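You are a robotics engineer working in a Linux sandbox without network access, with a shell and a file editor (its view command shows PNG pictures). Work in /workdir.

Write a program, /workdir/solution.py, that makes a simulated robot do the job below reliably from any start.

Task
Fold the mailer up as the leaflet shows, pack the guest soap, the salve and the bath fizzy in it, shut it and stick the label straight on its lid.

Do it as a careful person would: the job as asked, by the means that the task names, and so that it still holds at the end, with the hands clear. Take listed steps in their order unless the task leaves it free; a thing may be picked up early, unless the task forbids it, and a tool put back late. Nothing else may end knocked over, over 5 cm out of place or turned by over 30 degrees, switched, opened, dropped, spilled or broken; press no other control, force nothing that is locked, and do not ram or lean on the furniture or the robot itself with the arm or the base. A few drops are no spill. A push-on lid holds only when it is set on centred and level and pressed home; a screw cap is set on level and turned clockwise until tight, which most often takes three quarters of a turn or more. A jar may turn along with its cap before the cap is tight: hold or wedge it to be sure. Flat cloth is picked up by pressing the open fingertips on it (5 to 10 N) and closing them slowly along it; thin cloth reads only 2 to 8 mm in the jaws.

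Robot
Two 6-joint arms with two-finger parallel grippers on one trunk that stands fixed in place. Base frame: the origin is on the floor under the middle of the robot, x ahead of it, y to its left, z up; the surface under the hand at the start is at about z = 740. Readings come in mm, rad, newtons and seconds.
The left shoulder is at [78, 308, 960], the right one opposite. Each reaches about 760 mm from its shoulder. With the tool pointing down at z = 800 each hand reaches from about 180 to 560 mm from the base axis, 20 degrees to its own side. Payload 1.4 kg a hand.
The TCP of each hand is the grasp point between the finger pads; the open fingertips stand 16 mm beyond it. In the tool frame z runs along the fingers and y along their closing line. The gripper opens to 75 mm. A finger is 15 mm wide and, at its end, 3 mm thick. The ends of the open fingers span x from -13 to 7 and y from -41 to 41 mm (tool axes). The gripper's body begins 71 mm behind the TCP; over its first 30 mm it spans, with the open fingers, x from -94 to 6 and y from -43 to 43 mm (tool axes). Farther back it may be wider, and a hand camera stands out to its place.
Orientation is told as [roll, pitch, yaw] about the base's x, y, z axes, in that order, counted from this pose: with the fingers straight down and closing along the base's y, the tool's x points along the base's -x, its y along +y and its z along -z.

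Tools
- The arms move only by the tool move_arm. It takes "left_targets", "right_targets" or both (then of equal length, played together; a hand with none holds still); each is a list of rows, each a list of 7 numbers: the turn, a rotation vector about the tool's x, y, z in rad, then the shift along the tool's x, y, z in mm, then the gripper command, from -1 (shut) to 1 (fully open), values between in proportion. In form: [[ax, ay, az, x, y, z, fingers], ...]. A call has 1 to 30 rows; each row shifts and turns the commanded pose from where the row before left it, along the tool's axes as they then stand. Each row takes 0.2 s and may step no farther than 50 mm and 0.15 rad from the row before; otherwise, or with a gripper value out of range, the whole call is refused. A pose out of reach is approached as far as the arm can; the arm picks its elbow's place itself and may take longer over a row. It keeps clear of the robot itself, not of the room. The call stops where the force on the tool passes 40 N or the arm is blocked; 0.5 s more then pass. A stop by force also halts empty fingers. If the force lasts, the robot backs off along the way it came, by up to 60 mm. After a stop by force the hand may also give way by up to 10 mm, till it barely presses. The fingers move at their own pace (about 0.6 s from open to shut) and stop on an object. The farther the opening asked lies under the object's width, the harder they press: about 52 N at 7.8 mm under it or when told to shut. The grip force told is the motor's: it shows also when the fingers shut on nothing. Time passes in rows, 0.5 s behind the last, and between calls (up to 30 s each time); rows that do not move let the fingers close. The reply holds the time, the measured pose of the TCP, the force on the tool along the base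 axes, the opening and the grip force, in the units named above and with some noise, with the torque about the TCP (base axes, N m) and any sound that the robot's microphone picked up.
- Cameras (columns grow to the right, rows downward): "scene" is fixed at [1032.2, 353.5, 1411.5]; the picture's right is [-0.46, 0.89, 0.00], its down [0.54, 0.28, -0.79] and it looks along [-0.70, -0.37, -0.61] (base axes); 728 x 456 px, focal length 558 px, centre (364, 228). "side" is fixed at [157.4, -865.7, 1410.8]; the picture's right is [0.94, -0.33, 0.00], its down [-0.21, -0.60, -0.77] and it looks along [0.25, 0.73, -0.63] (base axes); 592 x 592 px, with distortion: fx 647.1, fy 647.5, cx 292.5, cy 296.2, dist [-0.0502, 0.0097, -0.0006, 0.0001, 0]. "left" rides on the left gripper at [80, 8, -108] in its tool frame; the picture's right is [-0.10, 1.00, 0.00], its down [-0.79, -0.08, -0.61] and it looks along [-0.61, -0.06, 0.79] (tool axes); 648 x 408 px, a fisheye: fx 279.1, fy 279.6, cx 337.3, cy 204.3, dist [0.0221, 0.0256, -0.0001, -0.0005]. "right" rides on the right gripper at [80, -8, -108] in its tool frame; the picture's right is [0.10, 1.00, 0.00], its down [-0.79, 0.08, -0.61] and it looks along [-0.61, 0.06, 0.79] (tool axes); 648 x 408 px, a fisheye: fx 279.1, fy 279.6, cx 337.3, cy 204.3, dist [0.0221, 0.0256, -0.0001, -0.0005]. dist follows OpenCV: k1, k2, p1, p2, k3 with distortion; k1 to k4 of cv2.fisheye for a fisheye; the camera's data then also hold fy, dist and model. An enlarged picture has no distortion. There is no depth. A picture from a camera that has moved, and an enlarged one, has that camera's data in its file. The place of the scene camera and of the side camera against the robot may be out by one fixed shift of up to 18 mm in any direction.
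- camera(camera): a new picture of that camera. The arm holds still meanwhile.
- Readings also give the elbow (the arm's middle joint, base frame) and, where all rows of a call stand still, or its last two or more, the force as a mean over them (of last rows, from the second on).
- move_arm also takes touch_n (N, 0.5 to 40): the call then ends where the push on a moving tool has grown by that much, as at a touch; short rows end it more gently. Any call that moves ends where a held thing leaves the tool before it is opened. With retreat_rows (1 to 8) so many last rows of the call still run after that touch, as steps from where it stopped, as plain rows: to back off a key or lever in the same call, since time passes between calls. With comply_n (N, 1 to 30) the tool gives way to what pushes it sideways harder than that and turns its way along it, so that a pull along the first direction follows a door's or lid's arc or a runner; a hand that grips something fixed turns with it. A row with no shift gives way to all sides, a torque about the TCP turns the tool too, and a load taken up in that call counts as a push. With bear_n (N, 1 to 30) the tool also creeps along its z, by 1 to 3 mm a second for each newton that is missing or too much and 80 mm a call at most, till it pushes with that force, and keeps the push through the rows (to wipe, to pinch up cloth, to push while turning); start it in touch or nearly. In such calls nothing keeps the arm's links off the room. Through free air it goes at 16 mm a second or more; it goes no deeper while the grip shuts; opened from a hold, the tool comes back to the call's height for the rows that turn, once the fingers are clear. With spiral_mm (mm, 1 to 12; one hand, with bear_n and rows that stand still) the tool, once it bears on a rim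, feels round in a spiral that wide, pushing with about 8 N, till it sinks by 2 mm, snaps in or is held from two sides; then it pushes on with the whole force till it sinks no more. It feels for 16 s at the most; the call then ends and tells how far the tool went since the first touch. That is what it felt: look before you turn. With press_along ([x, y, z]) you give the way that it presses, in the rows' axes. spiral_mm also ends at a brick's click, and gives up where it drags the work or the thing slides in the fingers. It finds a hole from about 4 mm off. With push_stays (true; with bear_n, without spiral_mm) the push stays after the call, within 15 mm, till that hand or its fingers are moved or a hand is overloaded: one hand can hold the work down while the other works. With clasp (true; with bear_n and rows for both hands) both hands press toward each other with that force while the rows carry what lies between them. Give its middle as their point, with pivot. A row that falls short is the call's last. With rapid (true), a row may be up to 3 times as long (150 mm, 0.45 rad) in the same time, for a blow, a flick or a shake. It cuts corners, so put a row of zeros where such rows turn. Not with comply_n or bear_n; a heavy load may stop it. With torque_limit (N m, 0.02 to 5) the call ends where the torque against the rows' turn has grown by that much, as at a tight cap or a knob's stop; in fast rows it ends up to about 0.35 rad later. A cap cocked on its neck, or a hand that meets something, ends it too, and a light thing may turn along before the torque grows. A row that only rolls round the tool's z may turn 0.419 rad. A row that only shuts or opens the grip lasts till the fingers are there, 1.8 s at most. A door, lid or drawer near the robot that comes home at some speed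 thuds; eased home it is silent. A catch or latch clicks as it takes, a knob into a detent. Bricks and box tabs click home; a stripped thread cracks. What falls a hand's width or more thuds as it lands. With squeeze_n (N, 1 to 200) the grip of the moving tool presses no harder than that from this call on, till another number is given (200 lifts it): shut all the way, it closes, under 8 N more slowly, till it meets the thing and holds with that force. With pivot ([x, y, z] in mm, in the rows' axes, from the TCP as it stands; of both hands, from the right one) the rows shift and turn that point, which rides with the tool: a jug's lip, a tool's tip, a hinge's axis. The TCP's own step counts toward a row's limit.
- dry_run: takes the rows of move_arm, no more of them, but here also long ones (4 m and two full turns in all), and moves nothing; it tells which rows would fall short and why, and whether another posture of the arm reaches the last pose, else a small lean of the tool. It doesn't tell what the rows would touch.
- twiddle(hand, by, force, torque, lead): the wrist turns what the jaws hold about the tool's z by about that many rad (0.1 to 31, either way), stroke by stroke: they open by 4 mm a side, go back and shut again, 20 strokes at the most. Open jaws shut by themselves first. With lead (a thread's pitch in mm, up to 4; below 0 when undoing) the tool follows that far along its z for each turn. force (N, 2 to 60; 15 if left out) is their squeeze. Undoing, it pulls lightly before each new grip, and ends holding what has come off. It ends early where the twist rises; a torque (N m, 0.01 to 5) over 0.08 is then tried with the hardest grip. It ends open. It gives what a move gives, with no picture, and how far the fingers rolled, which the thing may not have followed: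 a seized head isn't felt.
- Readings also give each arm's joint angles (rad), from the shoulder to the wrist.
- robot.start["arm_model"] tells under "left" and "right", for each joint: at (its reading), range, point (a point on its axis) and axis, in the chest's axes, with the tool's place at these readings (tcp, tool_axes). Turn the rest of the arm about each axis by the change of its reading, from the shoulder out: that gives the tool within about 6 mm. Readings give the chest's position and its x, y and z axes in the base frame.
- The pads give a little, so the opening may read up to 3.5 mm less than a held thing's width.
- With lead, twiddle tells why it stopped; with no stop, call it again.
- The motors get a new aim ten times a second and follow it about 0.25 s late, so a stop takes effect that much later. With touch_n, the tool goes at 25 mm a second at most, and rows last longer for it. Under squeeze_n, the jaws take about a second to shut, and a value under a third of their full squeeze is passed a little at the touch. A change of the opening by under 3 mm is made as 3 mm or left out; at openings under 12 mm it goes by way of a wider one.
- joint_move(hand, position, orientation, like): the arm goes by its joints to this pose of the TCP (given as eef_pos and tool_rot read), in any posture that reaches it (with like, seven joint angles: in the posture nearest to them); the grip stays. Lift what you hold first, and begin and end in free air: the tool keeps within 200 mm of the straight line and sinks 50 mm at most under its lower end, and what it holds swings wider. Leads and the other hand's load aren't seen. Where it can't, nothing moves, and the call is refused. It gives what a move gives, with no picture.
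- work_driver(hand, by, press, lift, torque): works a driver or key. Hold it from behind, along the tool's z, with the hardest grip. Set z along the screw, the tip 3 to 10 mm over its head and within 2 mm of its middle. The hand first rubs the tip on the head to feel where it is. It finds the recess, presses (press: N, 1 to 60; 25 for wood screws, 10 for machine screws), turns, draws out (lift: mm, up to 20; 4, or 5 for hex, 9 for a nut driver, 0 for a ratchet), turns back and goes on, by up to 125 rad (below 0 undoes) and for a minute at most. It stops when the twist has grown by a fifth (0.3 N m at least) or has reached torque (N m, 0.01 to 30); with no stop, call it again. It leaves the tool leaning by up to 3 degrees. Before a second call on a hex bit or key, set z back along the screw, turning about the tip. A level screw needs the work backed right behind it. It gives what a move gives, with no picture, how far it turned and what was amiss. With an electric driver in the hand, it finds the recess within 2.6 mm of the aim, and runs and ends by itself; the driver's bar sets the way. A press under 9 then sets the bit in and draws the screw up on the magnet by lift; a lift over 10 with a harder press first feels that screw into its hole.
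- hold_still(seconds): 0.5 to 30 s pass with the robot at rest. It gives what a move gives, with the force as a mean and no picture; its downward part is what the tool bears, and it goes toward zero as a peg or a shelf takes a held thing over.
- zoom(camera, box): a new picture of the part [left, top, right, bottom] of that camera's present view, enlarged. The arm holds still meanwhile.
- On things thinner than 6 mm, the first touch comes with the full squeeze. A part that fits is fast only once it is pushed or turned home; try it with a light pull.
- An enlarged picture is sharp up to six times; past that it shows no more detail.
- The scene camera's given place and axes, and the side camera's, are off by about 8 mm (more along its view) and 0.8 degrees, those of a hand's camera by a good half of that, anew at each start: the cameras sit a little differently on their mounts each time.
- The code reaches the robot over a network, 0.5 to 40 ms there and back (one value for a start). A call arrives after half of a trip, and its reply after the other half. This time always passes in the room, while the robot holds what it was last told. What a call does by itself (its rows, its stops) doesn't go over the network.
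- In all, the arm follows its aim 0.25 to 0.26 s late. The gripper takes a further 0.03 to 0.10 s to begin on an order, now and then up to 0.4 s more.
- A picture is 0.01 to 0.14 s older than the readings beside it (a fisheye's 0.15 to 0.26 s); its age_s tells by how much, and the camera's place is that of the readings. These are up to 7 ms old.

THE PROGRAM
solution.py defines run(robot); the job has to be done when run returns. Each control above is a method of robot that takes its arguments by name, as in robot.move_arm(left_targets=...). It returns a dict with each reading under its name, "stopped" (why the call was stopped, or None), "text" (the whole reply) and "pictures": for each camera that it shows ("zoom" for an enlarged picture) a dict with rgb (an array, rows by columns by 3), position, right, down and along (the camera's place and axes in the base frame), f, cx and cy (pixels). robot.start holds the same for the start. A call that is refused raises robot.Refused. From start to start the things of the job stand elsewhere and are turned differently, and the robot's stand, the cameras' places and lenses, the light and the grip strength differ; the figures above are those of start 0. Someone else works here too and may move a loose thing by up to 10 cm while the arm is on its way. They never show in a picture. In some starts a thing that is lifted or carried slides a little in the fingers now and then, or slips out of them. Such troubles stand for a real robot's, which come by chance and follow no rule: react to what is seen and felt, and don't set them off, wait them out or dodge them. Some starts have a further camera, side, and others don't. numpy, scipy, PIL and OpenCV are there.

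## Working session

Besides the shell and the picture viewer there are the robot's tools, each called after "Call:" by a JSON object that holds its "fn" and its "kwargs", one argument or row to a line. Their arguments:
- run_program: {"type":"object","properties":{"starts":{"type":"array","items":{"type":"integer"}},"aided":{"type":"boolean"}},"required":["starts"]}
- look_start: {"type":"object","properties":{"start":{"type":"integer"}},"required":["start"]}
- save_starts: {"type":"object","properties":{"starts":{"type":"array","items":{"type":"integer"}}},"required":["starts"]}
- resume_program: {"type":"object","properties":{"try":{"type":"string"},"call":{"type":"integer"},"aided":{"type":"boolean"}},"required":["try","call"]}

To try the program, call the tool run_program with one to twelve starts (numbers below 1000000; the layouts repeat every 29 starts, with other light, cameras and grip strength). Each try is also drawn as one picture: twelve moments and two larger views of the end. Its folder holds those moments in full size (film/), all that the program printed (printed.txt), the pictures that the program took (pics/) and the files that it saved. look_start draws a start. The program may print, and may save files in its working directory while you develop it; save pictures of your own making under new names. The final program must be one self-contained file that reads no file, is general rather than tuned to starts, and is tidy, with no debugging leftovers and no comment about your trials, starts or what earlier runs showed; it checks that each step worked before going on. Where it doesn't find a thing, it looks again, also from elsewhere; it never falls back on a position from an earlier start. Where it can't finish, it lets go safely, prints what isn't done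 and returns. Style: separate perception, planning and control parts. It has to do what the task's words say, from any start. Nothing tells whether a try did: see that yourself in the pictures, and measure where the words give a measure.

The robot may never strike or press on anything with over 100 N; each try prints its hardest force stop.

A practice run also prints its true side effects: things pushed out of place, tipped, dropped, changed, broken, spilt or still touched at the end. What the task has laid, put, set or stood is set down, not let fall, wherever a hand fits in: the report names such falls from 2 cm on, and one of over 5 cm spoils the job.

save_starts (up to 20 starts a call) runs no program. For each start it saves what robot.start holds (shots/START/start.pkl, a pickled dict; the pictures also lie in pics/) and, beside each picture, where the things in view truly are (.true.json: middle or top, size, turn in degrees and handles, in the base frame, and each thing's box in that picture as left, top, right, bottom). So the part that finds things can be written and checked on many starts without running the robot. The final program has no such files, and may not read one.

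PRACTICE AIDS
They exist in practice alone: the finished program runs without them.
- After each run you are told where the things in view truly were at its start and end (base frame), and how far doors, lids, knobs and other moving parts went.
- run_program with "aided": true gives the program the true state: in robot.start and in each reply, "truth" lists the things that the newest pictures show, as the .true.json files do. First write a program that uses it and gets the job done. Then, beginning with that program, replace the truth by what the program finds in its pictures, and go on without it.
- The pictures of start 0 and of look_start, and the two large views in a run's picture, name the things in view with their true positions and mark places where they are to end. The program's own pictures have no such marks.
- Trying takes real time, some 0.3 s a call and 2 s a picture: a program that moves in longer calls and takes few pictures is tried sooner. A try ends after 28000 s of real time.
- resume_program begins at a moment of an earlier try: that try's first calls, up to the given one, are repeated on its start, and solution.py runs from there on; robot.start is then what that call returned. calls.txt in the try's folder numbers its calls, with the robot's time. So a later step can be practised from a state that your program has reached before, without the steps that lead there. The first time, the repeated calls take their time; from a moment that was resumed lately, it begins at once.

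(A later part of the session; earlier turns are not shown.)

View /workdir/tmp/m.png

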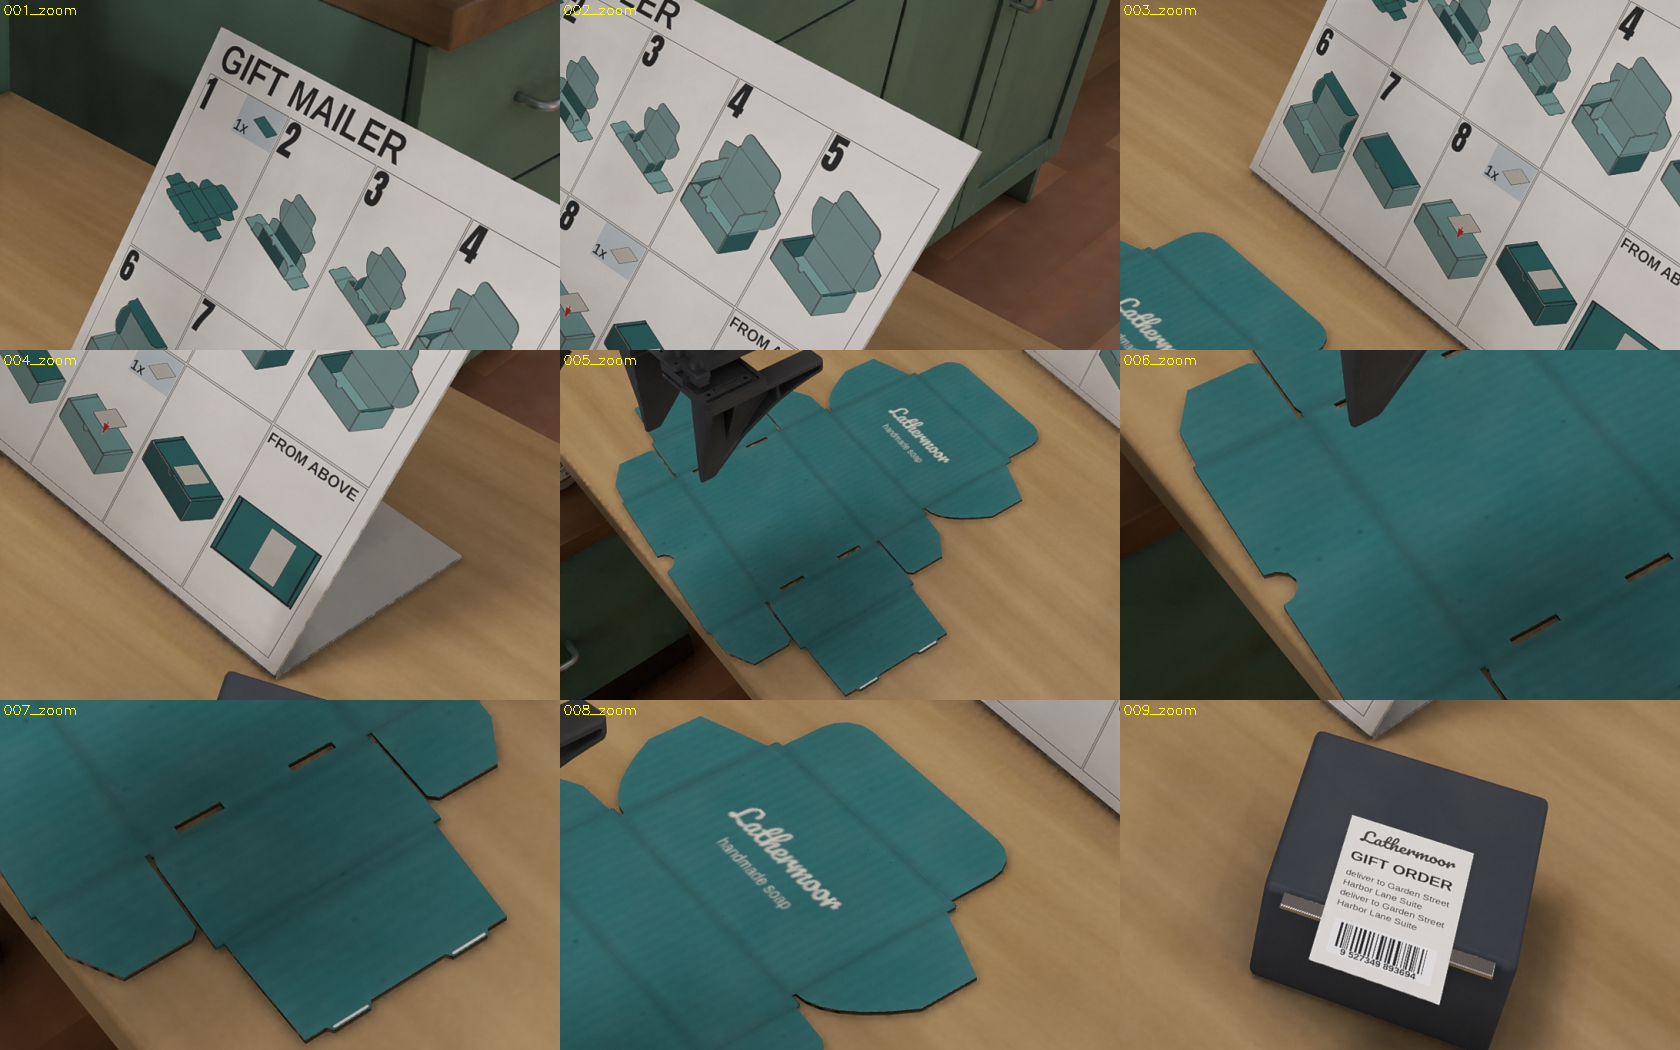

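```bash
cd /workdir && grep -h "\[[0-9]*\]" runs/*/log.txt | cut -c1-260 | sort | uniq | head -20; cat runs/011_start3/log.txt | cut -c1-200 | head -14; cat runs/010_start3/log.txt | cut -c1-200 | head -14; python3 -c "
import pickle,glob
for f in glob.glob('runs/*/rec.pkl'):
    print(set(r[-1] for r in pickle.load(open(f,'rb'))))
"
```

```text
   [102] hardest press of base, trunk or arm so far: 46 N
   [103] hardest press of base, trunk or arm so far: 46 N
   [104] hardest press of base, trunk or arm so far: 46 N
   [107] hardest press of base, trunk or arm so far: 46 N
   [108] hardest press of base, trunk or arm so far: 46 N
   [72] stops so far: 1, the hardest at 40 N | stopped in row 9 (right hand): the force on the tool passed its limit at 40 N (the readings are from after the stop); the commanded
   [73] stops so far: 1, the hardest at 40 N
   [76] stops so far: 1, the hardest at 40 N
   [77] stops so far: 1, the hardest at 40 N
   [78] stops so far: 1, the hardest at 40 N
   [79] stops so far: 1, the hardest at 40 N
   [80] stops so far: 1, the hardest at 40 N
   [82] stopped in row 7 (right hand): the force on the tool passed its limit at 45 N (the readings are from after the stop); the commanded pose is now the measured one
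   [83] stops so far: 1, the hardest at 40 N
   [84] stops so far: 1, the hardest at 40 N
   [85] stops so far: 1, the hardest at 40 N
   [88] stops so far: 1, the hardest at 40 N
   [89] stopped in row 7 (right hand): the force on the tool passed its limit at 44 N (the readings are from after the stop); the commanded pose is now the measured one
   [89] stops so far: 1, the hardest at 40 N
   [92] stops so far: 1, the hardest at 40 N
push L[-30.8  25.3   5. ] F[-4. -6. 14.] g0.0 R[  36.4 -122.     0.2] F[  1. -18.  28.] g0.0 |  | box [ 417.  -44.  741. -102.    0.]
a10 R[  37.  -109.2    7.4] F[-1. -0. -2.] g0.0 |  | box [ 417.  -44.  741. -102.    0.]
a25 R[  34.  -104.1   21.1] F[-1. -0. -3.] g0.0 |  | box [ 417.  -44.  741. -102.    0.]
a45 R[ 34.4 -92.4  35.7] F[-4.  1. -3.] g0.0 |  | box [ 417.  -44.  741. -102.    0.]
a60 R[ 35.3 -82.1  43.5] F[ 0.  0. -3.] g0.0 |  | box [ 417.  -44.  741. -102.    0.]
free R[  34.3 -138.6   30.9] F[3. 1. 3.] g0.0 |  | box [ 417.  -44.  741. -102.    0.]
wait2 |  | box [ 417.  -44.  741. -102.    0.]
wait5 |  | box [ 417.  -44.  741. -102.    0.]
wait10 |  | box [ 417.  -44.  741. -102.    0.]
CHECKPOINT f60 call 81
   [82] stopped in row 7 (right hand): the force on the tool passed its limit at 45 N (the readings are from after the stop); the commanded pose is now the measured one
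up R[  37.1 -127.9    2.1] F[ 4. -1.  4.] g0.0 |  | box [ 417.  -44.  741. -102.    0.]
top90 R[ 35.9 -51.9  43.3] F[ 4. -3.  1.] g0.0 |  | box [ 417.  -44.  741. -102.    0.]
free R[  35.5 -134.    30.1] F[1. 0. 3.] g0.0 |  | box [ 417.  -44.  741. -102.    0.]
down L[-70.6   0.2   2.7] F[-4. -1. 13.] g0.0 R[211.4  -1.2   6.8] F[1. 1. 3.] g30.0 |  | box [ 417.  -45.  741. -102.    0.]
x214 R[203.2  -1.7   4.7] F[ 4. -1.  3.] g30.2 |  | box [ 417.  -45.  741. -102.    0.]
x208 R[202.2  -2.2   4.1] F[6. 2. 8.] g30.2 |  | box [ 417.  -45.  741. -102.    0.]
a2 R[202.3  -1.6   5.3] F[ 3.  6. -3.] g30.2 |  | box [ 417.  -45.  741. -102.    0.]
a4 R[202.2  -1.7   8.5] F[ 4.  0. -3.] g30.2 | ro=2 | box [ 417.  -45.  741. -102.    0.]
a10 R[201.4  -1.7  19.8] F[ 3.  1. -3.] g30.2 | ri=3 rt=3 ro=4 | box [ 417.  -45.  741. -102.    0.]
a20 R[196.3  -1.9  38.5] F[ 5.  3. -1.] g30.2 | ri=8 rt=8 ro=9 | box [ 417.  -45.  741. -102.    0.]
free R[232.2  -1.   47.8] F[-0.  1. -3.] g30.0 |  | box [ 417.  -45.  741. -102.    0.]
down L[-70.3   0.3   2.6] F[-4. -2. 14.] g0.0 R[217.5  -0.2  11.5] F[4. 2. 6.] g30.0 |  | box [ 417.  -45.  741. -102.    0.]
x214 R[207.4  -0.6  11.3] F[6. 0. 5.] g30.0 |  | box [ 417.  -45.  741. -102.    0.]
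x208 R[204.3  -2.2  11. ] F[13. -1. 11.] g30.0 |  | box [ 417.  -43.  741. -102.    0.]
a2 R[204.5  -1.9  11.5] F[10.  2.  5.] g30.2 |  | box [ 417.  -43.  741. -102.    0.]
a4 R[204.6  -2.4  12.1] F[ 8.  4. -2.] g30.2 |  | box [ 417.  -43.  741. -102.    0.]
a10 R[198.3  -0.9  26.1] F[ 1.  5. -5.] g30.0 |  | box [ 417.  -43.  741. -102.    0.]
{None, 'stopped in row 7 (right hand): the force on the tool passed its limit at 45 N (the readings are from after the stop); the commanded pose is now the measured one', 'stopped in row 7 (right hand): the force on the tool passed its limit at 44 N (the readings are from after the stop); the commanded pose is now the measured one'}
{None}
{None}
{None, 'stopped in row 3 (right hand): the arm was blocked (forearm on something outside); the commanded pose is now the measured one'}
```

```bash
cd /workdir && python3 - <<'E'
s=open('src/50_control.py').read()
s=s.replace("""                self.command[hand], row = nearest_on(trails[hand], self.read(hand))
                self.opening[hand] = rows[row][1]
""","""                self.command[hand], row = nearest_on(trails[hand], self.read(hand))
                self.opening[hand] = rows[row][1]
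                if "now the measured one" in stopped:
                    self.command[hand] = self.read(hand)
""")
open('src/50_control.py','w').write(s)
s=open('src/20_arm.py').read()
s=s.replace('''class ArmModel:''','''def pushing(hand, tip, force):
    """The pose to aim at so that the soft joints make fingertips held at `tip` exert `force`."""
    angles = joint_angles(hand, tip)
    rest, points, directions = arm_chain(angles)
    levers = np.cross(directions, rest[:3, 3] - points) / 1000
    torques = levers @ (np.asarray(force) * (1, SIDE[hand], 1))
    return tip @ as_right(hand, inverse(rest) @ arm_chain(angles + torques / JOINT_STIFFNESS)[0])


class ArmModel:''')
s=s.replace('''SHOULDER = ''','''JOINT_STIFFNESS = np.array([240.0, 300.0, 280.0, 30.0, 18.0, 15.0])
SHOULDER = ''',1)
open('src/20_arm.py','w').write(s)
s=open('exp/dev.py').read()
s=s.replace(".replace('dust flap','flap')",".replace('lid wing','flap')")
s+='''
def push(job,h,p,F): return inverse(job.box)@pushing(h,job.box@p,job.box[:3,:3]@np.array(F,float))
'''
open('exp/dev.py','w').write(s)
E
cat > exp/e7.py <<'E'
def run(robot):
    job=begin(robot); rig=job.rig
    Lp=lambda z:grip((-40,25,z),-150,(-30,0))
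    G=20
    F=lambda y,z,l=15:fing(grip((45,y,z),0,(10,-l)),G,(0,-1,0))
    A=lambda a,r,l=15:F(-56.5-r*cosd(a),1.5+r*sind(a),l)
    tr(job,Lp(60),F(-122,60),0); mv(job,80,Lp(10),(F(-120,8),G)); mv(job,30,push(job,'left',Lp(4),(0,0,-12)),F(-119,1)); status(job,'down')
    P=lambda a,f=5:push(job,'right',A(a,57.8),(0,f*cosd(a),-f*sind(a)))
    mv(job,20,R=push(job,'right',F(-114.3,1),(0,5,0))); peek(job,'push',(20,-90,10),60); status(job,'push')
    for a in (10,25,40):
        mv(job,20,R=[P(a-7),P(a)]); status(job,f'a{a}',['right'])
    mv(job,20,R=A(50,55));mv(job,20,R=A(60,53)); status(job,f'a60',['right'])
    peek(job,'a60',(20,-90,10),60)
    if tangles(job)['front']<30: return
    mv(job,60,R=[A(40,58),A(20,62),A(10,85)]); status(job,'free',['right'])
    for t in (2,5,10): rig.wait(t); status(job,f'wait{t}',[])
    checkpoint(job,'f60')
    G=0
    mv(job,60,R=(A(15,85),0))
    for top in (90,120,150):
        a0=tangles(job)['front']
        if a0<8: return
        mv(job,60,R=[A(4,75,25),A(4,54,25)]+[A(a,53,25) for a in np.arange(10,70,8)]); status(job,'up',['right'])
        mv(job,60,R=[A(a,45,25) for a in np.arange(70,top+1,10)]); status(job,f'top{top}',['right'])
        peek(job,f'top{top}',(20,-70,10),70)
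        mv(job,80,R=[A(a,45,25) for a in np.arange(top,69,-15)]+[A(50,60,25),A(20,85,25)]); status(job,'free',['right'])
        for t in (2,10): rig.wait(t); status(job,f'wait{t}',[])
    for t in (30,30): rig.wait(t); status(job,f'wait{t}',[])
E
python3 build.py exp/e7.py runs/008_start3/ck_survey.pkl
```

```text
resume at call 64
```

Call:
{"fn": "resume_program", "kwargs": {
  "try": "008_start3",
  "call": 64,
  "aided": true
}}

```text
start 3: the program ran to its end; ended at 82 s after 13 calls; force stops 0; side effects: wj mailer is still touched; picture: runs/013_start3/film.png
truly, at the start (base frame, mm): mailer middle [417.0, -44.0, 741.0], turned -102.0 degrees; guest soap middle [525.0, 282.0, 757.0], turned 115.0 degrees; mailer inside top [420.0, -45.0, 743.0], turned -102.0 degrees; salve middle [602.0, 278.0, 756.0], turned 107.0 degrees; bath fizzy middle [620.0, 357.0, 756.0], turned -68.0 degrees; label middle [502.0, -438.0, 815.0], turned -72.0 degrees; body wash bottle middle [249.0, 667.0, 1155.0], turned 3.0 degrees; body wash bottle middle [368.0, 668.0, 1155.0], turned -3.0 degrees; body lotion bottle middle [249.0, 666.0, 842.0], turned 0.0 degrees; body wash bottle middle [309.0, 713.0, 1155.0], turned -1.0 degrees; body lotion bottle middle [132.0, 661.0, 842.0], turned 1.0 degrees; body lotion bottle middle [367.0, 664.0, 842.0], turned 1.0 degrees; body lotion bottle middle [310.0, 706.0, 842.0], turned 7.0 degrees; body wash bottle middle [426.0, 713.0, 1155.0], turned 7.0 degrees; body wash bottle middle [485.0, 672.0, 1155.0], turned 0.0 degrees; body lotion bottle middle [74.0, 706.0, 842.0], turned 5.0 degrees
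truly, at the end (base frame, mm): mailer middle [417.0, -44.0, 741.0], turned -101.0 degrees; guest soap middle [525.0, 282.0, 757.0], turned 115.0 degrees; mailer inside top [421.0, -45.0, 743.0], turned -101.0 degrees; salve middle [602.0, 278.0, 756.0], turned 107.0 degrees; bath fizzy middle [620.0, 357.0, 756.0], turned -68.0 degrees; label middle [502.0, -438.0, 815.0], turned -72.0 degrees; mailer left outer wall middle [442.0, 81.0, 742.0], turned to 0.0 degrees (shut 90.0, open 0.0); mailer front wall middle [334.0, -28.0, 742.0], turned to 0.1 degrees (shut 90.0, open 0.0); mailer back wall middle [501.0, -61.0, 742.0], turned to 0.0 degrees (shut 90.0, open 0.0); mailer left back ear middle [523.0, 56.0, 742.0], turned to 0.0 degrees (shut 90.0, open 0.0); mailer right front ear middle [311.0, -145.0, 742.0], turned to 0.0 degrees (shut 90.0, open 0.0); mailer left wall top middle [449.0, 112.0, 742.0], turned to -0.0 degrees (shut 90.0, open 0.0); mailer left front ear middle [358.0, 90.0, 742.0], turned to 0.0 degrees (shut 90.0, open 0.0); mailer right outer wall middle [392.0, -169.0, 742.0], turned to 0.0 degrees (shut 90.0, open 0.0); mailer left inner wall middle [455.0, 143.0, 742.0], turned to -0.0 degrees (shut 90.0, open 0.0); mailer right wall top middle [386.0, -201.0, 742.0], turned to 0.0 degrees (shut 90.0, open 0.0)
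truly, parts that move: mailer right inner wall turns from 90 (shut) to 0 (open) degrees: 0 at the start, 0 to 0 on the way, 0 at the end; mailer right wall top turns from 90 (shut) to 0 (open) degrees: 0 at the start, 0 to 0 on the way, 0 at the end; mailer right front ear turns from 90 (shut) to 0 (open) degrees: -0 at the start, -0 to -0 on the way, 0 at the end; mailer right outer wall turns from 90 (shut) to 0 (open) degrees: -0 at the start, -0 to -0 on the way, 0 at the end; mailer left front ear turns from 90 (shut) to 0 (open) degrees: -0 at the start, -0 to -0 on the way, 0 at the end; mailer right back ear turns from 90 (shut) to 0 (open) degrees: 0 at the start, 0 to 0 on the way, 0 at the end; mailer left inner wall turns from 90 (shut) to 0 (open) degrees: 0 at the start, 0 to 0 on the way, -0 at the end; mailer left wall top turns from 90 (shut) to 0 (open) degrees: 0 at the start, 0 to 0 on the way, -0 at the end
```

```bash
cd /workdir && ./last.sh
```

```text
runs/013_start3 08:39
down L[-42.7  22.7   4.2] F[-1. -1. 16.] g0.0 R[  46.1 -110.6    4.3] F[ 4. -3.  4.] g19.9 |  | box [ 417.  -44.  741. -102.    0.]
push L[-42.7  23.    4.1] F[-2. -1. 17.] g0.0 R[  46.5 -102.1    5.9] F[-0. -4.  2.] g20.2 |  | box [ 417.  -44.  741. -101.    0.]
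a10 R[ 44.  -95.2  16.5] F[-4.  2. -2.] g19.9 |  | box [ 417.  -44.  741. -101.    0.]
a25 R[ 45.6 -91.4  29.6] F[-0. -2. -3.] g19.9 |  | box [ 417.  -44.  741. -101.    0.]
a40 R[ 46.1 -84.7  41.1] F[-0.  0. -2.] g19.9 |  | box [ 417.  -44.  741. -101.    0.]
a60 R[ 45.4 -74.   49.7] F[ 1. -2. -1.] g19.9 |  | box [ 417.  -44.  741. -101.    0.]
```

View /workdir/tmp/m.png

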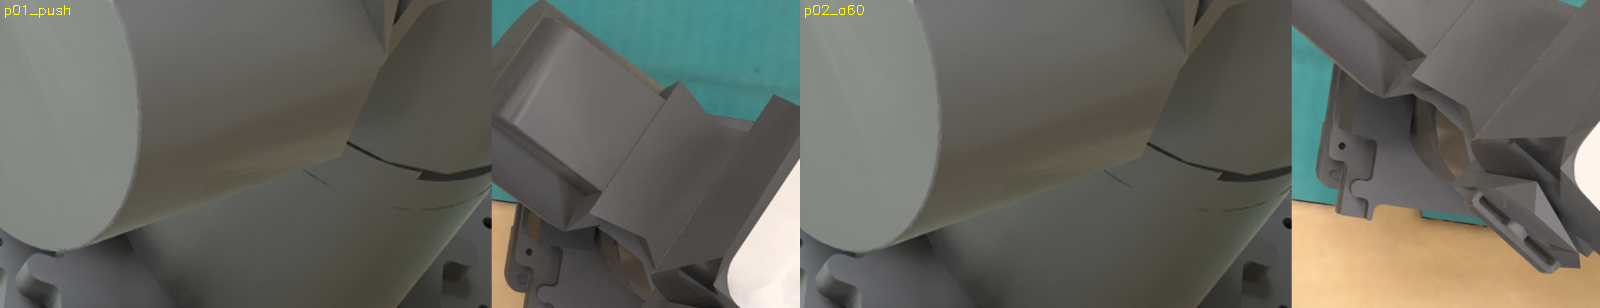

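```bash
cd /workdir && python3 - <<'E'
s=open('exp/e7.py').read()
a=s.index("    P=lambda"); b=s.index("    mv(job,20,R=A(50,55))")
s=s[:a]+'''    mv(job,8,R=[F(-119,1)]*6+[F(-104,1)],bear_n=2); peek(job,'push',cams=HANDS); status(job,'push')
    for a,r in ((6,47),(12,47),(25,48),(40,50)):
        mv(job,20,R=A(a,r)); status(job,f'a{a}',['right'])
'''+s[b:]
s=s.replace("(20,-90,10),60)","cams=HANDS)").replace("(20,-70,10),70)","cams=HANDS)")
s=s.replace("    checkpoint(job,'f60')","    say('drift',rig.read('right')[:3,3]-rig.command['right'][:3,3]); rig.command['right'][:3,3]=rig.read('right')[:3,3]; checkpoint(job,'f60')")
open('exp/e7.py','w').write(s)
s=open('exp/dev.py').read()
s=s.replace("if 'truth' in r: s.truth=r['truth']","if 'truth' in r: s.truth=r['truth']").replace("[:170]","[:220]")
open('exp/dev.py','w').write(s)
E
sed -i "s/tangles(job)\['front'\]/tangles(job).get('front',-1)/g" exp/e7.py; python3 build.py exp/e7.py runs/008_start3/ck_survey.pkl
```

```text
resume at call 64
```

Call:
{"fn": "resume_program", "kwargs": {
  "try": "008_start3",
  "call": 64,
  "aided": true
}}

```text
start 3: the program ran to its end; ended at 85 s after 14 calls; force stops 0; side effects: wj mailer is still touched; picture: runs/014_start3/film.png
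truly, at the start (base frame, mm): mailer middle [417.0, -44.0, 741.0], turned -102.0 degrees; guest soap middle [525.0, 282.0, 757.0], turned 115.0 degrees; mailer inside top [420.0, -45.0, 743.0], turned -102.0 degrees; salve middle [602.0, 278.0, 756.0], turned 107.0 degrees; bath fizzy middle [620.0, 357.0, 756.0], turned -68.0 degrees; label middle [502.0, -438.0, 815.0], turned -72.0 degrees; body wash bottle middle [249.0, 667.0, 1155.0], turned 3.0 degrees; body wash bottle middle [368.0, 668.0, 1155.0], turned -3.0 degrees; body lotion bottle middle [249.0, 666.0, 842.0], turned 0.0 degrees; body wash bottle middle [309.0, 713.0, 1155.0], turned -1.0 degrees; body lotion bottle middle [132.0, 661.0, 842.0], turned 1.0 degrees; body lotion bottle middle [367.0, 664.0, 842.0], turned 1.0 degrees; body lotion bottle middle [310.0, 706.0, 842.0], turned 7.0 degrees; body wash bottle middle [426.0, 713.0, 1155.0], turned 7.0 degrees; body wash bottle middle [485.0, 672.0, 1155.0], turned 0.0 degrees; body lotion bottle middle [74.0, 706.0, 842.0], turned 5.0 degrees
truly, at the end (base frame, mm): mailer middle [417.0, -44.0, 741.0], turned -102.0 degrees; guest soap middle [525.0, 282.0, 757.0], turned 115.0 degrees; mailer inside top [421.0, -45.0, 743.0], turned -102.0 degrees; salve middle [602.0, 278.0, 756.0], turned 107.0 degrees; bath fizzy middle [620.0, 357.0, 756.0], turned -68.0 degrees; label middle [502.0, -438.0, 815.0], turned -72.0 degrees; mailer left outer wall middle [442.0, 81.0, 742.0], turned to 0.0 degrees (shut 90.0, open 0.0); mailer front wall middle [333.0, -27.0, 742.0], turned to 1.3 degrees (shut 90.0, open 0.0); mailer back wall middle [501.0, -62.0, 741.0], turned to 0.0 degrees (shut 90.0, open 0.0); mailer left back ear middle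 [523.0, 56.0, 741.0], turned to 0.0 degrees (shut 90.0, open 0.0); mailer right front ear middle [310.0, -145.0, 742.0], turned to -0.0 degrees (shut 90.0, open 0.0); mailer left wall top middle [449.0, 112.0, 742.0], turned to -0.0 degrees (shut 90.0, open 0.0); mailer left front ear middle [358.0, 90.0, 742.0], turned to 0.0 degrees (shut 90.0, open 0.0); mailer right outer wall middle [391.0, -169.0, 742.0], turned to 0.0 degrees (shut 90.0, open 0.0); mailer left inner wall middle [455.0, 143.0, 742.0], turned to -0.0 degrees (shut 90.0, open 0.0); mailer right wall top middle [384.0, -201.0, 742.0], turned to 0.0 degrees (shut 90.0, open 0.0)
truly, parts that move: mailer right inner wall turns from 90 (shut) to 0 (open) degrees: 0 at the start, 0 to 0 on the way, 0 at the end; mailer right wall top turns from 90 (shut) to 0 (open) degrees: 0 at the start, 0 to 0 on the way, 0 at the end; mailer right front ear turns from 90 (shut) to 0 (open) degrees: -0 at the start, -0 to -0 on the way, -0 at the end; mailer right outer wall turns from 90 (shut) to 0 (open) degrees: -0 at the start, -0 to -0 on the way, 0 at the end; mailer left front ear turns from 90 (shut) to 0 (open) degrees: -0 at the start, -0 to -0 on the way, 0 at the end; mailer right back ear turns from 90 (shut) to 0 (open) degrees: 0 at the start, 0 to 0 on the way, 0 at the end; mailer left inner wall turns from 90 (shut) to 0 (open) degrees: 0 at the start, 0 to 0 on the way, -0 at the end; mailer left wall top turns from 90 (shut) to 0 (open) degrees: 0 at the start, 0 to 0 on the way, -0 at the end
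```

```bash
cd /workdir && ./last.sh
```

```text
runs/014_start3 08:40
down L[-42.7  22.7   4.2] F[-1. -1. 16.] g0.0 R[  46.1 -110.6    4.3] F[ 4. -3.  4.] g19.9 |  | box [ 417.  -44.  741. -102.    0.]
push L[-42.8  22.8   4.1] F[-2. -1. 17.] g0.0 R[  46.8 -103.     3.9] F[ 4. -7.  7.] g20.2 |  | box [ 417.  -44.  741. -102.    0.]
a6 R[  46.3 -102.8    6. ] F[-1. -4. -3.] g20.2 | front=1 | box [ 417.  -44.  741. -102.    0.]
a12 R[ 45.5 -96.7  13.2] F[-2.  1. -3.] g19.9 | front=1 | box [ 417.  -44.  741. -102.    0.]
a25 R[ 44.2 -93.   22.9] F[-1.  0. -2.] g19.9 | front=1 | box [ 417.  -44.  741. -102.    0.]
a40 R[ 44.3 -86.9  34.9] F[ 0. -0. -2.] g19.9 | front=1 | box [ 417.  -44.  741. -102.    0.]
a60 R[ 44.6 -74.4  50.5] F[ 0. -1. -2.] g19.9 | front=1 | box [ 417.  -44.  741. -102.    0.]
```

View /workdir/tmp/m.png

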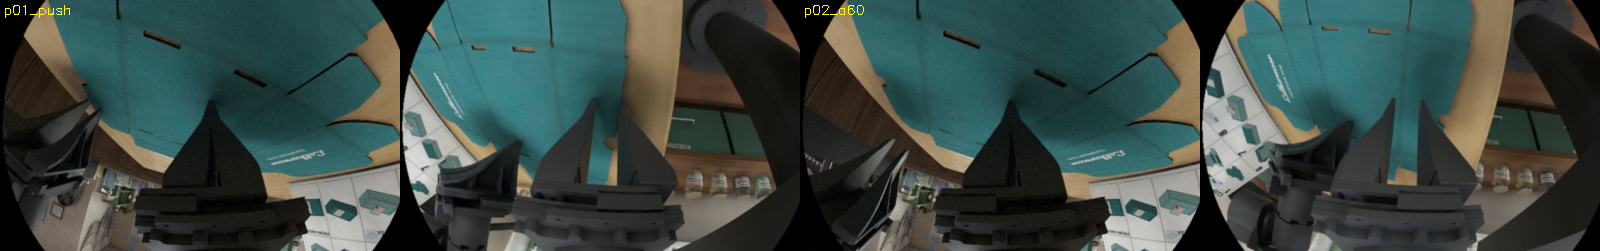

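```bash
cd /workdir && cat >> exp/dev.py <<'E'
def anchor(job,h):
    r=job.rig; r.wait(); d=r.read(h)[:3,3]-r.command[h][:3,3]; z=r.command[h][:3,2]; r.command[h]=r.command[h].copy(); r.command[h][:3,3]+=z*(d@z); return round(float(d@z),1)
def tsee(job,name,cam='side'):
    c=apply(job.box,[*PANELS[name].outline.mean(0),10]); job.rig.look(cam,c+60*np.r_[np.eye(3),-np.eye(3)]); return tangles(job).get(name)
def edge_lift(job,h,name,pt,out,angs,force,lean,G,heading,side=0,speed=30,log=True):
    out=np.array([*out,0.]); lat=np.cross([0,0,1],out)
    def F(a,f,ex=0,z=0.5):
        fr=panel_frames(a)[name]; p=apply(fr,[*pt,0.5])+ex*out+[0,0,z-0.5]
        return push(job,h,fing(grip(p,heading,(out*lean+lat*side)[:2]),G,out),-f*fr[:3,:3]@out)
    k='R' if h=='right' else 'L'
    tr(job,**{k:F({},0,5,50)},g=G); mv(job,80,**{k:F({},0,5,7)}); mv(job,25,**{k:F({},0,5,-0.7)})
    mv(job,25,**{k:[F({},2,0,-0.7),F({},force,0,0)]}); status(job,name+' push',[h])
    for a in angs:
        mv(job,speed,**{k:[F(b,force) for b in a]})
        if log: status(job,str(a[-1].values())[12:-1],[h])
    mv(job,100,**{k:[F(angs[-1][-1],0),F(angs[-1][-1],0,20,8)]}); status(job,'free',[h]); job.rig.wait(5); status(job,'wait',[])
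    mv(job,100,**{k:F(angs[-1][-1],0,20,70)})
E
cat > exp/e8.py <<'E'
def run(robot):
    job=begin(robot); rig=job.rig
    Lp=lambda z:grip((-60,25,z),-150,(-30,0))
    tr(job,Lp(60)); mv(job,80,Lp(10)); mv(job,30,push(job,'left',Lp(4),(0,0,-15)))
    st=lambda names,*vals:[[{n:v for n in names} for v in (a-7,a)] for a in vals]
    tsee(job,'right front ear')
    edge_lift(job,'right','right front ear',(147,80*-1),(1,0),st(['right front ear'],10,25,40,60),7,6,60,-90)
    tsee(job,'front')
    edge_lift(job,'right','front',(45,-114.3),(0,-1),st(['front'],10,25,40),12,6,60,0)
    tsee(job,'right top')
    edge_lift(job,'right','right inner',(218.5,0),(1,0),st(['right outer','right top','right inner'],8,16,24,32),5,6,60,-90)
    peek(job,'end',cams=HANDS); rig.wait(30); status(job,'wait30',[]); checkpoint(job,'a')
E
python3 build.py exp/e8.py runs/008_start3/ck_survey.pkl
```

```text
resume at call 64
```

Call:
{"fn": "resume_program", "kwargs": {
  "try": "008_start3",
  "call": 64,
  "aided": true
}}

```text
start 3: the program ran to its end; ended at 165 s after 42 calls; force stops 0; side effects: wj mailer is still touched; picture: runs/015_start3/film.png
truly, at the start (base frame, mm): mailer middle [417.0, -44.0, 741.0], turned -102.0 degrees; guest soap middle [525.0, 282.0, 757.0], turned 115.0 degrees; mailer inside top [420.0, -45.0, 743.0], turned -102.0 degrees; salve middle [602.0, 278.0, 756.0], turned 107.0 degrees; bath fizzy middle [620.0, 357.0, 756.0], turned -68.0 degrees; label middle [502.0, -438.0, 815.0], turned -72.0 degrees; body wash bottle middle [249.0, 667.0, 1155.0], turned 3.0 degrees; body wash bottle middle [368.0, 668.0, 1155.0], turned -3.0 degrees; body lotion bottle middle [249.0, 666.0, 842.0], turned 0.0 degrees; body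 wash bottle middle [309.0, 713.0, 1155.0], turned -1.0 degrees; body lotion bottle middle [132.0, 661.0, 842.0], turned 1.0 degrees; body lotion bottle middle [367.0, 664.0, 842.0], turned 1.0 degrees; body lotion bottle middle [310.0, 706.0, 842.0], turned 7.0 degrees; body wash bottle middle [426.0, 713.0, 1155.0], turned 7.0 degrees; body wash bottle middle [485.0, 672.0, 1155.0], turned 0.0 degrees; body lotion bottle middle [74.0, 706.0, 842.0], turned 5.0 degrees
truly, at the end (base frame, mm): mailer middle [423.0, -49.0, 741.0], turned -98.0 degrees; guest soap middle [525.0, 282.0, 757.0], turned 115.0 degrees; mailer inside top [427.0, -49.0, 743.0], turned -98.0 degrees; salve middle [602.0, 278.0, 756.0], turned 107.0 degrees; bath fizzy middle [620.0, 357.0, 756.0], turned -68.0 degrees; label middle [502.0, -438.0, 815.0], turned -72.0 degrees; mailer left outer wall middle [440.0, 78.0, 742.0], turned to 0.0 degrees (shut 90.0, open 0.0); mailer left back ear middle [522.0, 59.0, 742.0], turned to 0.0 degrees (shut 90.0, open 0.0); mailer left wall top middle [444.0, 110.0, 742.0], turned to -0.0 degrees (shut 90.0, open 0.0); mailer back wall middle [508.0, -60.0, 741.0], turned to 0.0 degrees (shut 90.0, open 0.0); mailer left front ear middle [355.0, 81.0, 742.0], turned to 0.0 degrees (shut 90.0, open 0.0); mailer left inner wall middle [448.0, 141.0, 742.0], turned to -0.0 degrees (shut 90.0, open 0.0); mailer front wall middle [339.0, -37.0, 742.0], turned to 0.0 degrees (shut 90.0, open 0.0); mailer left lid wing middle [606.0, 36.0, 742.0], turned to 0.0 degrees (shut 90.0, open 0.0); mailer lid middle [591.0, -71.0, 741.0], turned to -0.0 degrees (shut 90.0, open 0.0); mailer right outer wall middle [407.0, -175.0, 742.0], turned to 0.0 degrees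 (shut 90.0, open 0.0)
truly, parts that move: mailer right inner wall turns from 90 (shut) to 0 (open) degrees: 0 at the start, 0 to 0 on the way, -0 at the end; mailer right wall top turns from 90 (shut) to 0 (open) degrees: 0 at the start, 0 to 0 on the way, 0 at the end; mailer right front ear turns from 90 (shut) to 0 (open) degrees: -0 at the start, -0 to 9.6 on the way, 4.3 at the end; mailer right outer wall turns from 90 (shut) to 0 (open) degrees: -0 at the start, -0 to -0 on the way, 0 at the end; mailer left front ear turns from 90 (shut) to 0 (open) degrees: -0 at the start, -0 to -0 on the way, 0 at the end; mailer right back ear turns from 90 (shut) to 0 (open) degrees: 0 at the start, 0 to 0 on the way, 0 at the end; mailer left inner wall turns from 90 (shut) to 0 (open) degrees: 0 at the start, 0 to 0 on the way, -0 at the end; mailer left wall top turns from 90 (shut) to 0 (open) degrees: 0 at the start, 0 to 0 on the way, -0 at the end
```

```bash
cd /workdir && ./last.sh
```

```text
runs/015_start3 08:43
right front ear push R[113.4 -81.5   4.4] F[ 1.  3. -0.] g59.9 | rfe=1 | box [ 416.  -44.  741. -102.    0.]
[10] R[113.1 -81.8  12.3] F[ 2.  3. -3.] g59.9 | rfe=10 | box [ 416.  -44.  741. -102.    0.]
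[25] R[104.8 -80.6  25.9] F[ 1.  1. -2.] g59.6 | rfe=4 | box [ 416.  -44.  741. -102.    0.]
[40] R[ 95.4 -79.3  36.6] F[ 1.  1. -3.] g59.6 | rfe=4 | box [ 416.  -44.  741. -102.    0.]
[60] R[ 86.6 -79.8  47.5] F[ 1. -1. -0.] g59.6 | rfe=4 | box [ 416.  -44.  741. -102.    0.]
free R[110.7 -81.2  56.2] F[-4.  4. -2.] g59.6 | rfe=4 | box [ 416.  -44.  741. -102.    0.]
wait | rfe=4 | box [ 416.  -44.  741. -102.    0.]
front push R[ 47.9 -70.7   7.7] F[ 1. -4.  0.] g59.9 | rfe=4 | box [423. -48. 741. -98.   0.]
[10] R[ 42.3 -58.5  17.7] F[ 0.  1. -2.] g59.6 | rfe=4 | box [423. -48. 741. -98.   0.]
[25] R[ 43.6 -56.7  29.8] F[-1. -1. -2.] g59.6 | rfe=4 | box [423. -48. 741. -98.   0.]
[40] R[ 44.5 -54.5  39.3] F[ 0.  0. -3.] g59.6 | rfe=4 | box [423. -48. 741. -98.   0.]
free R[ 45.  -91.7  47.1] F[-5.  3. -3.] g59.6 | rfe=4 | box [423. -48. 741. -98.   0.]
wait | rfe=4 | box [423. -48. 741. -98.   0.]
right inner push R[192.4  -2.3   3.9] F[4. 3. 4.] g59.9 | rfe=4 | box [423. -48. 741. -98.   0.]
[8, 8, 8] R[173.6  -1.4  34.6] F[ 0.  1. -2.] g59.6 | rfe=4 | box [423. -48. 741. -98.   0.]
[16, 16, 16] R[160.4  -2.5  62.3] F[ 0.  1. -3.] g59.6 | rfe=4 | box [423. -48. 741. -98.   0.]
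[24, 24, 24] R[140.7  -1.5  82.5] F[ 2. -2. -2.] g59.6 | rfe=4 | box [423. -48. 741. -98.   0.]
[32, 32, 32] R[117.8  -1.8  93. ] F[ 2. -2. -1.] g59.6 | rfe=4 | box [423. -48. 741. -98.   0.]
free R[133.3  -0.8 102.1] F[-2.  4. -1.] g59.6 | rfe=4 | box [423. -48. 741. -98.   0.]
wait | rfe=4 | box [423. -48. 741. -98.   0.]
wait30 |  | box [423. -49. 741. -98.   0.]
CHECKPOINT a call 106
```

```bash
cd /workdir && python3 - <<'E'
import pickle,numpy as np
from lib import *
np.set_printoptions(suppress=True,precision=2,linewidth=160)
for h,c,r,F,T,s in pickle.load(open('runs/015_start3/rec.pkl','rb'))[3:16]:
    q=joint_angles(h,r); dq=joint_angles(h,c)-q
    tip,P,D=arm_chain(q); tcp=apply(tip,-TIP_FROM_TCP)
    tau=-(np.cross(D,tcp-P)/1000@F+D@T)
    print(h,(c-r)[:3,3].round(1),np.degrees(dq),tau)
E
```

```text
right [ 1.1 -0.3  0.2] [-0.28 -0.13  0.16 -0.34 -0.26 -0.12] [-0.19 -0.7  -1.96 -1.26 -0.05  0.17]
right [ 0.4 -0.3 -0.8] [-0.21  0.09  0.14 -0.36 -0.24 -0.18] [ 0.01  0.72  0.46 -0.06  0.04  0.03]
right [ 0.4  0.5 -1.3] [-0.12  0.2   0.13 -0.52 -0.33 -0.14] [-0.07  0.28 -0.12 -0.28  0.09  0.03]
right [ 7.  12.5  2.6] [ 0.19 -0.15 -0.22 -2.05 -2.29  0.95] [ 0.84  0.11  0.44  0.25 -0.64  0.04]
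right [ 7.  11.9  3.6] [ 0.14 -0.19 -0.48 -1.52 -2.19  0.99] [ 0.99 -0.54  0.27  0.5  -0.8   0.09]
right [4.1 5.6 1.9] [ 0.09 -0.03 -0.41 -0.6  -0.82  0.78] [ 0.45 -0.58 -0.44 -0.09 -0.42  0.06]
right [1.2 0.6 1.5] [ 0.08  0.03 -0.54  0.6   0.2   0.37] [ 0.25 -0.79 -0.42  0.13 -0.27  0.09]
right [ 0.9 -0.1  0.5] [ 0.09 -0.04 -0.15  0.12  0.39  0.38] [-0.04 -0.29 -0.62 -0.3   0.02  0.09]
right [ 0.9 -1.5  0.4] [-0.2  -0.17  0.07 -0.05  0.17 -0.35] [-0.02  0.32  1.81  1.35  0.09 -0.2 ]
right [ 1.7 -1.   1.7] [-0.19 -0.25 -0.15  0.06  0.15 -0.34] [-0.08 -0.78 -0.65  0.07 -0.06  0.01]
right [ 2.2 -1.  -0.9] [-0.21  0.13  0.04 -0.32  0.22 -0.6 ] [ 0.31 -0.48 -1.63 -1.11 -0.02 -0.14]
right [ 2.4 -1.  -0. ] [-0.23  0.08 -0.1  -0.1   0.22 -0.63] [ 0.19  0.76  0.17 -0.3  -0.1  -0.01]
right [ 2.  -1.4 -0.7] [-0.23  0.08  0.11 -0.31  0.22 -0.63] [ 0.04  0.63  0.02 -0.34 -0.07 -0.03]
```

```bash
cd /workdir && cat > exp/e9.py <<'E'
def run(robot):
    job=begin(robot); rig=job.rig
    Lp=lambda z:grip((-75,0,z),-120,(-8,-12)); Rp=lambda z:grip((75,0,z),-60,(8,-12))
    tr(job,Lp(60),Rp(60)); mv(job,80,Lp(10),Rp(10)); mv(job,30,Lp(3),Rp(3)); status(job,'down')
    D=inverse(job.box)@on_table(350,0,-90)
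    ps=lambda P:[P(3)]*3+[blend(np.eye(4),D,s)@P(3) for s in (.25,.5,.75,1)]
    mv(job,25,ps(Lp),ps(Rp),bear_n=4); job.box=job.box@D; status(job,'dragged')
    mv(job,100,Lp(100),Rp(100)); say([anchor(job,h) for h in HANDS]); refind(job)
    Lp=lambda z:grip((-60,35,z),-150,(-30,0))
    tr(job,Lp(60)); mv(job,80,Lp(10)); mv(job,30,push(job,'left',Lp(4),(0,0,-15)))
    checkpoint(job,'edge')
    F=lambda y,z,l=35:grip((45,y,z),0,(0,-l))
    A=lambda a,r,l=35:F(-56.5-r*cosd(a)-4*sind(a),1.5+r*sind(a)-4*cosd(a),l)
    tsee(job,'front')
    tr(job,R=F(-130,50)); mv(job,80,R=F(-125,-4)); mv(job,40,R=A(0,52)); status(job,'under')
    last=0
    for top in (10,20,45,70,90,120,150):
        r=lambda a:52 if a<50 else 46
        mv(job,50,R=[A(a,r(a)) for a in np.linspace(0,top,top//10+1)]); status(job,f'top{top}',['right'])
        if top in(45,120): peek(job,f'top{top}',cams=HANDS); tsee(job,'front')
        mv(job,50,R=[A(a,r(a)) for a in np.linspace(top,0,top//10+1)]); status(job,'free',['right'])
        for t in (10,): rig.wait(t); say(t,tangles(job).get('front'))
    for t in (30,30): rig.wait(t); say(t,tangles(job).get('front'))
    checkpoint(job,'front')
E
python3 build.py exp/e9.py runs/008_start3/ck_survey.pkl
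```

```text
resume at call 64
```

Call:
{"fn": "resume_program", "kwargs": {
  "try": "008_start3",
  "call": 64,
  "aided": true
}}

```text
start 3: the program ran to its end; ended at 264 s after 47 calls; force stops 1, the hardest at 40 N; side effects: wj mailer is still touched; picture: runs/016_start3/film.png
truly, at the start (base frame, mm): mailer middle [417.0, -44.0, 741.0], turned -102.0 degrees; guest soap middle [525.0, 282.0, 757.0], turned 115.0 degrees; mailer inside top [420.0, -45.0, 743.0], turned -102.0 degrees; salve middle [602.0, 278.0, 756.0], turned 107.0 degrees; bath fizzy middle [620.0, 357.0, 756.0], turned -68.0 degrees; label middle [502.0, -438.0, 815.0], turned -72.0 degrees; body wash bottle middle [249.0, 667.0, 1155.0], turned 3.0 degrees; body wash bottle middle [368.0, 668.0, 1155.0], turned -3.0 degrees; body lotion bottle middle [249.0, 666.0, 842.0], turned 0.0 degrees; body wash bottle middle [309.0, 713.0, 1155.0], turned -1.0 degrees; body lotion bottle middle [132.0, 661.0, 842.0], turned 1.0 degrees; body lotion bottle middle [367.0, 664.0, 842.0], turned 1.0 degrees; body lotion bottle middle [310.0, 706.0, 842.0], turned 7.0 degrees; body wash bottle middle [426.0, 713.0, 1155.0], turned 7.0 degrees; body wash bottle middle [485.0, 672.0, 1155.0], turned 0.0 degrees; body lotion bottle middle [74.0, 706.0, 842.0], turned 5.0 degrees
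truly, at the end (base frame, mm): mailer middle [391.0, -26.0, 741.0], turned -99.0 degrees; guest soap middle [525.0, 282.0, 757.0], turned 115.0 degrees; mailer inside top [395.0, -26.0, 743.0], turned -99.0 degrees; salve middle [602.0, 278.0, 756.0], turned 107.0 degrees; bath fizzy middle [620.0, 357.0, 756.0], turned -68.0 degrees; label middle [502.0, -438.0, 815.0], turned -72.0 degrees; mailer left outer wall middle [412.0, 100.0, 742.0], turned to 0.2 degrees (shut 90.0, open 0.0); mailer front wall middle [307.0, -12.0, 742.0], turned to 0.1 degrees (shut 90.0, open 0.0); mailer left back ear middle [493.0, 79.0, 742.0], turned to 0.0 degrees (shut 90.0, open 0.0); mailer right front ear middle [288.0, -130.0, 742.0], turned to 0.0 degrees (shut 90.0, open 0.0); mailer left wall top middle [417.0, 132.0, 742.0], turned to -0.0 degrees (shut 90.0, open 0.0); mailer back wall middle [475.0, -40.0, 741.0], turned to 0.0 degrees (shut 90.0, open 0.0); mailer left front ear middle [327.0, 106.0, 742.0], turned to 0.0 degrees (shut 90.0, open 0.0); mailer left inner wall middle [422.0, 163.0, 742.0], turned to -0.0 degrees (shut 90.0, open 0.0); mailer right outer wall middle [370.0, -152.0, 742.0], turned to 0.0 degrees (shut 90.0, open 0.0); mailer left lid wing middle [577.0, 54.0, 742.0], turned to 0.0 degrees (shut 90.0, open 0.0)
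truly, parts that move: mailer right inner wall turns from 90 (shut) to 0 (open) degrees: 0 at the start, 0 to 0 on the way, -0 at the end; mailer right wall top turns from 90 (shut) to 0 (open) degrees: 0 at the start, 0 to 0 on the way, -0 at the end; mailer right front ear turns from 90 (shut) to 0 (open) degrees: -0 at the start, -0 to -0 on the way, 0 at the end; mailer right outer wall turns from 90 (shut) to 0 (open) degrees: -0 at the start, -0 to -0 on the way, 0 at the end; mailer left front ear turns from 90 (shut) to 0 (open) degrees: -0 at the start, -0 to -0 on the way, 0 at the end; mailer right back ear turns from 90 (shut) to 0 (open) degrees: 0 at the start, 0 to 0 on the way, 0 at the end; mailer left inner wall turns from 90 (shut) to 0 (open) degrees: 0 at the start, 0 to 0 on the way, -0 at the end; mailer left wall top turns from 90 (shut) to 0 (open) degrees: 0 at the start, 0 to 0 on the way, -0 at the end
```

```bash
cd /workdir && ./last.sh
```

```text
runs/016_start3 08:49
down L[-75.9   1.3   4.8] F[-0. -2.  2.] g0.0 R[74.8 -1.7  4.3] F[ 0. -0.  3.] g0.0 |  | box [ 417.  -44.  741. -102.    0.]
   [68] stopped in row 23 (left hand): the force on the tool passed its limit at 40 N (the readings are from after the stop); the commanded pose is now the measured one
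dragged L[-47.7  49.7   6.8] F[1. 3. 2.] g0.0 R[87.  20.4  5.5] F[0. 0. 2.] g0.0 |  | box [391. -25. 741. -99.   0.]
[1.0, 3.0]
 refind left [390.7 -26.7 -99.4] 740.0
 refind right [390.4 -24.9 -99.2] 740.4
CHECKPOINT edge call 77
   [80] right hand out of reach, approached as far as the arm can: row 4 (row 4: the arm would meet the robot's body; short by 13.0 mm and 0.0 rad)
under L[-62.1  25.2   3.1] F[-3. -1. 25.] g0.0 R[  46.2 -113.1   15.1] F[-1. -0. -1.] g0.0 |  | box [391. -25. 741. -99.   0.]
top10 R[  45.5 -112.4   22.3] F[-1. -1. -5.] g0.0 |  | box [391. -25. 741. -99.   0.]
free R[  45.9 -112.9   15.8] F[ 2. -1.  3.] g0.0 |  | box [391. -25. 741. -99.   0.]
10 0.1
top20 R[  45.2 -111.    31.5] F[ 1.  0. -3.] g0.0 |  | box [391. -25. 741. -99.   0.]
free R[  45.4 -112.3   16.4] F[0. 1. 2.] g0.0 |  | box [391. -25. 741. -99.   0.]
10 0.1
top45 R[  46.2 -100.    51.8] F[-1. -0. -3.] g0.0 |  | box [391. -25. 741. -99.   0.]
free R[  45.7 -112.1   15.8] F[ 0. -0.  2.] g0.0 |  | box [391. -25. 741. -99.   0.]
10 0.1
top70 R[ 47.2 -79.   60.2] F[-3. -0. -3.] g0.0 |  | box [391. -25. 741. -99.   0.]
free R[  45.2 -113.6   16. ] F[-0.  0.  3.] g0.0 |  | box [391. -25. 741. -99.   0.]
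10 0.1
top90 R[ 48.3 -64.6  63.6] F[-0. -0. -2.] g0.0 |  | box [391. -25. 741. -99.   0.]
free R[  45.  -113.6   15. ] F[3. 0. 3.] g0.0 |  | box [391. -25. 741. -99.   0.]
10 0.1
top120 R[ 47.5 -40.6  61.3] F[ 4. -3.  1.] g0.0 |  | box [391. -25. 741. -99.   0.]
free R[  45.2 -113.5   15.5] F[3. 1. 4.] g0.0 |  | box [391. -25. 741. -99.   0.]
10 0.1
top150 R[ 46.8 -22.9  45.5] F[ 2. -1. -1.] g0.0 |  | box [391. -25. 741. -99.   0.]
free R[  44.7 -113.5   15.2] F[0. 0. 3.] g0.0 |  | box [391. -25. 741. -99.   0.]
10 0.1
30 0.1
30 0.1
CHECKPOINT front call 111
```

```bash
cd /workdir && cat > exp/e10.py <<'E'
def run(robot):
    job=begin(robot); rig=job.rig
    Lp=lambda z:grip((-70,0,z),-90,(-25,-10))
    mv(job,30,Lp(-6))
    G=30; l=20; X=208
    F=lambda x,z:(fing(grip((x,0,z),-90,(l,0)),G,(1,0,0)),G)
    mv(job,150,R=[F(235,50),F(235,8)]); mv(job,30,R=F(226,0))
    for x in (214,X): mv(job,20,R=F(x,0))
    tsee(job,'right top')
    W=lambda a,x=X:F(*apply(panel_frames({f'right {n}':a for n in('outer','top','inner')})['right inner'],(x,0,0))[[0,2]])
    for a in (2,4,10,20): mv(job,20,R=F(98+(X-98)*cosd(a),(X-98)*sind(a)))
    status(job,'a20',['right'])
    for a in (14,18,22,26):
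        mv(job,30,R=W(a)); status(job,f'w{a}',['right'])
    mv(job,10,R=W(26,235)); status(job,'free',['right']); T=lambda:[tangles(job).get('right '+n) for n in('outer','top','inner')]
    say(T()); rig.wait(10); say(T())
    if T()[0]+T()[1]<6: return
    l=40; G=0
    mv(job,80,R=[F(240,60),F(240,8),F(210,8)]); checkpoint(job,'wing')
    l=30
    A=lambda a,r:F(98+r*cosd(a)+3*sind(a),1.5+r*sind(a)-3*cosd(a))
    mv(job,60,R=[A(a,r) for a,r in((15,105),(30,90),(45,70),(60,50))]); status(job,'in',['right']); peek(job,'in',(130,0,40),100); tsee(job,'right top')
    for top in (70,90,110,130,150):
        mv(job,60,R=[A(a,45) for a in np.arange(60,top+1,10)]); status(job,f'top{top}',['right'])
        mv(job,60,R=[A(a,45) for a in np.arange(top,59,-10)]+[A(40,55),A(20,80),A(10,110)]); say(T()); rig.wait(10); say(T())
    for t in (30,30): rig.wait(t); say(T())
E
python3 build.py exp/e10.py runs/009_start3/ck_held.pkl
```

```text
resume at call 68
```

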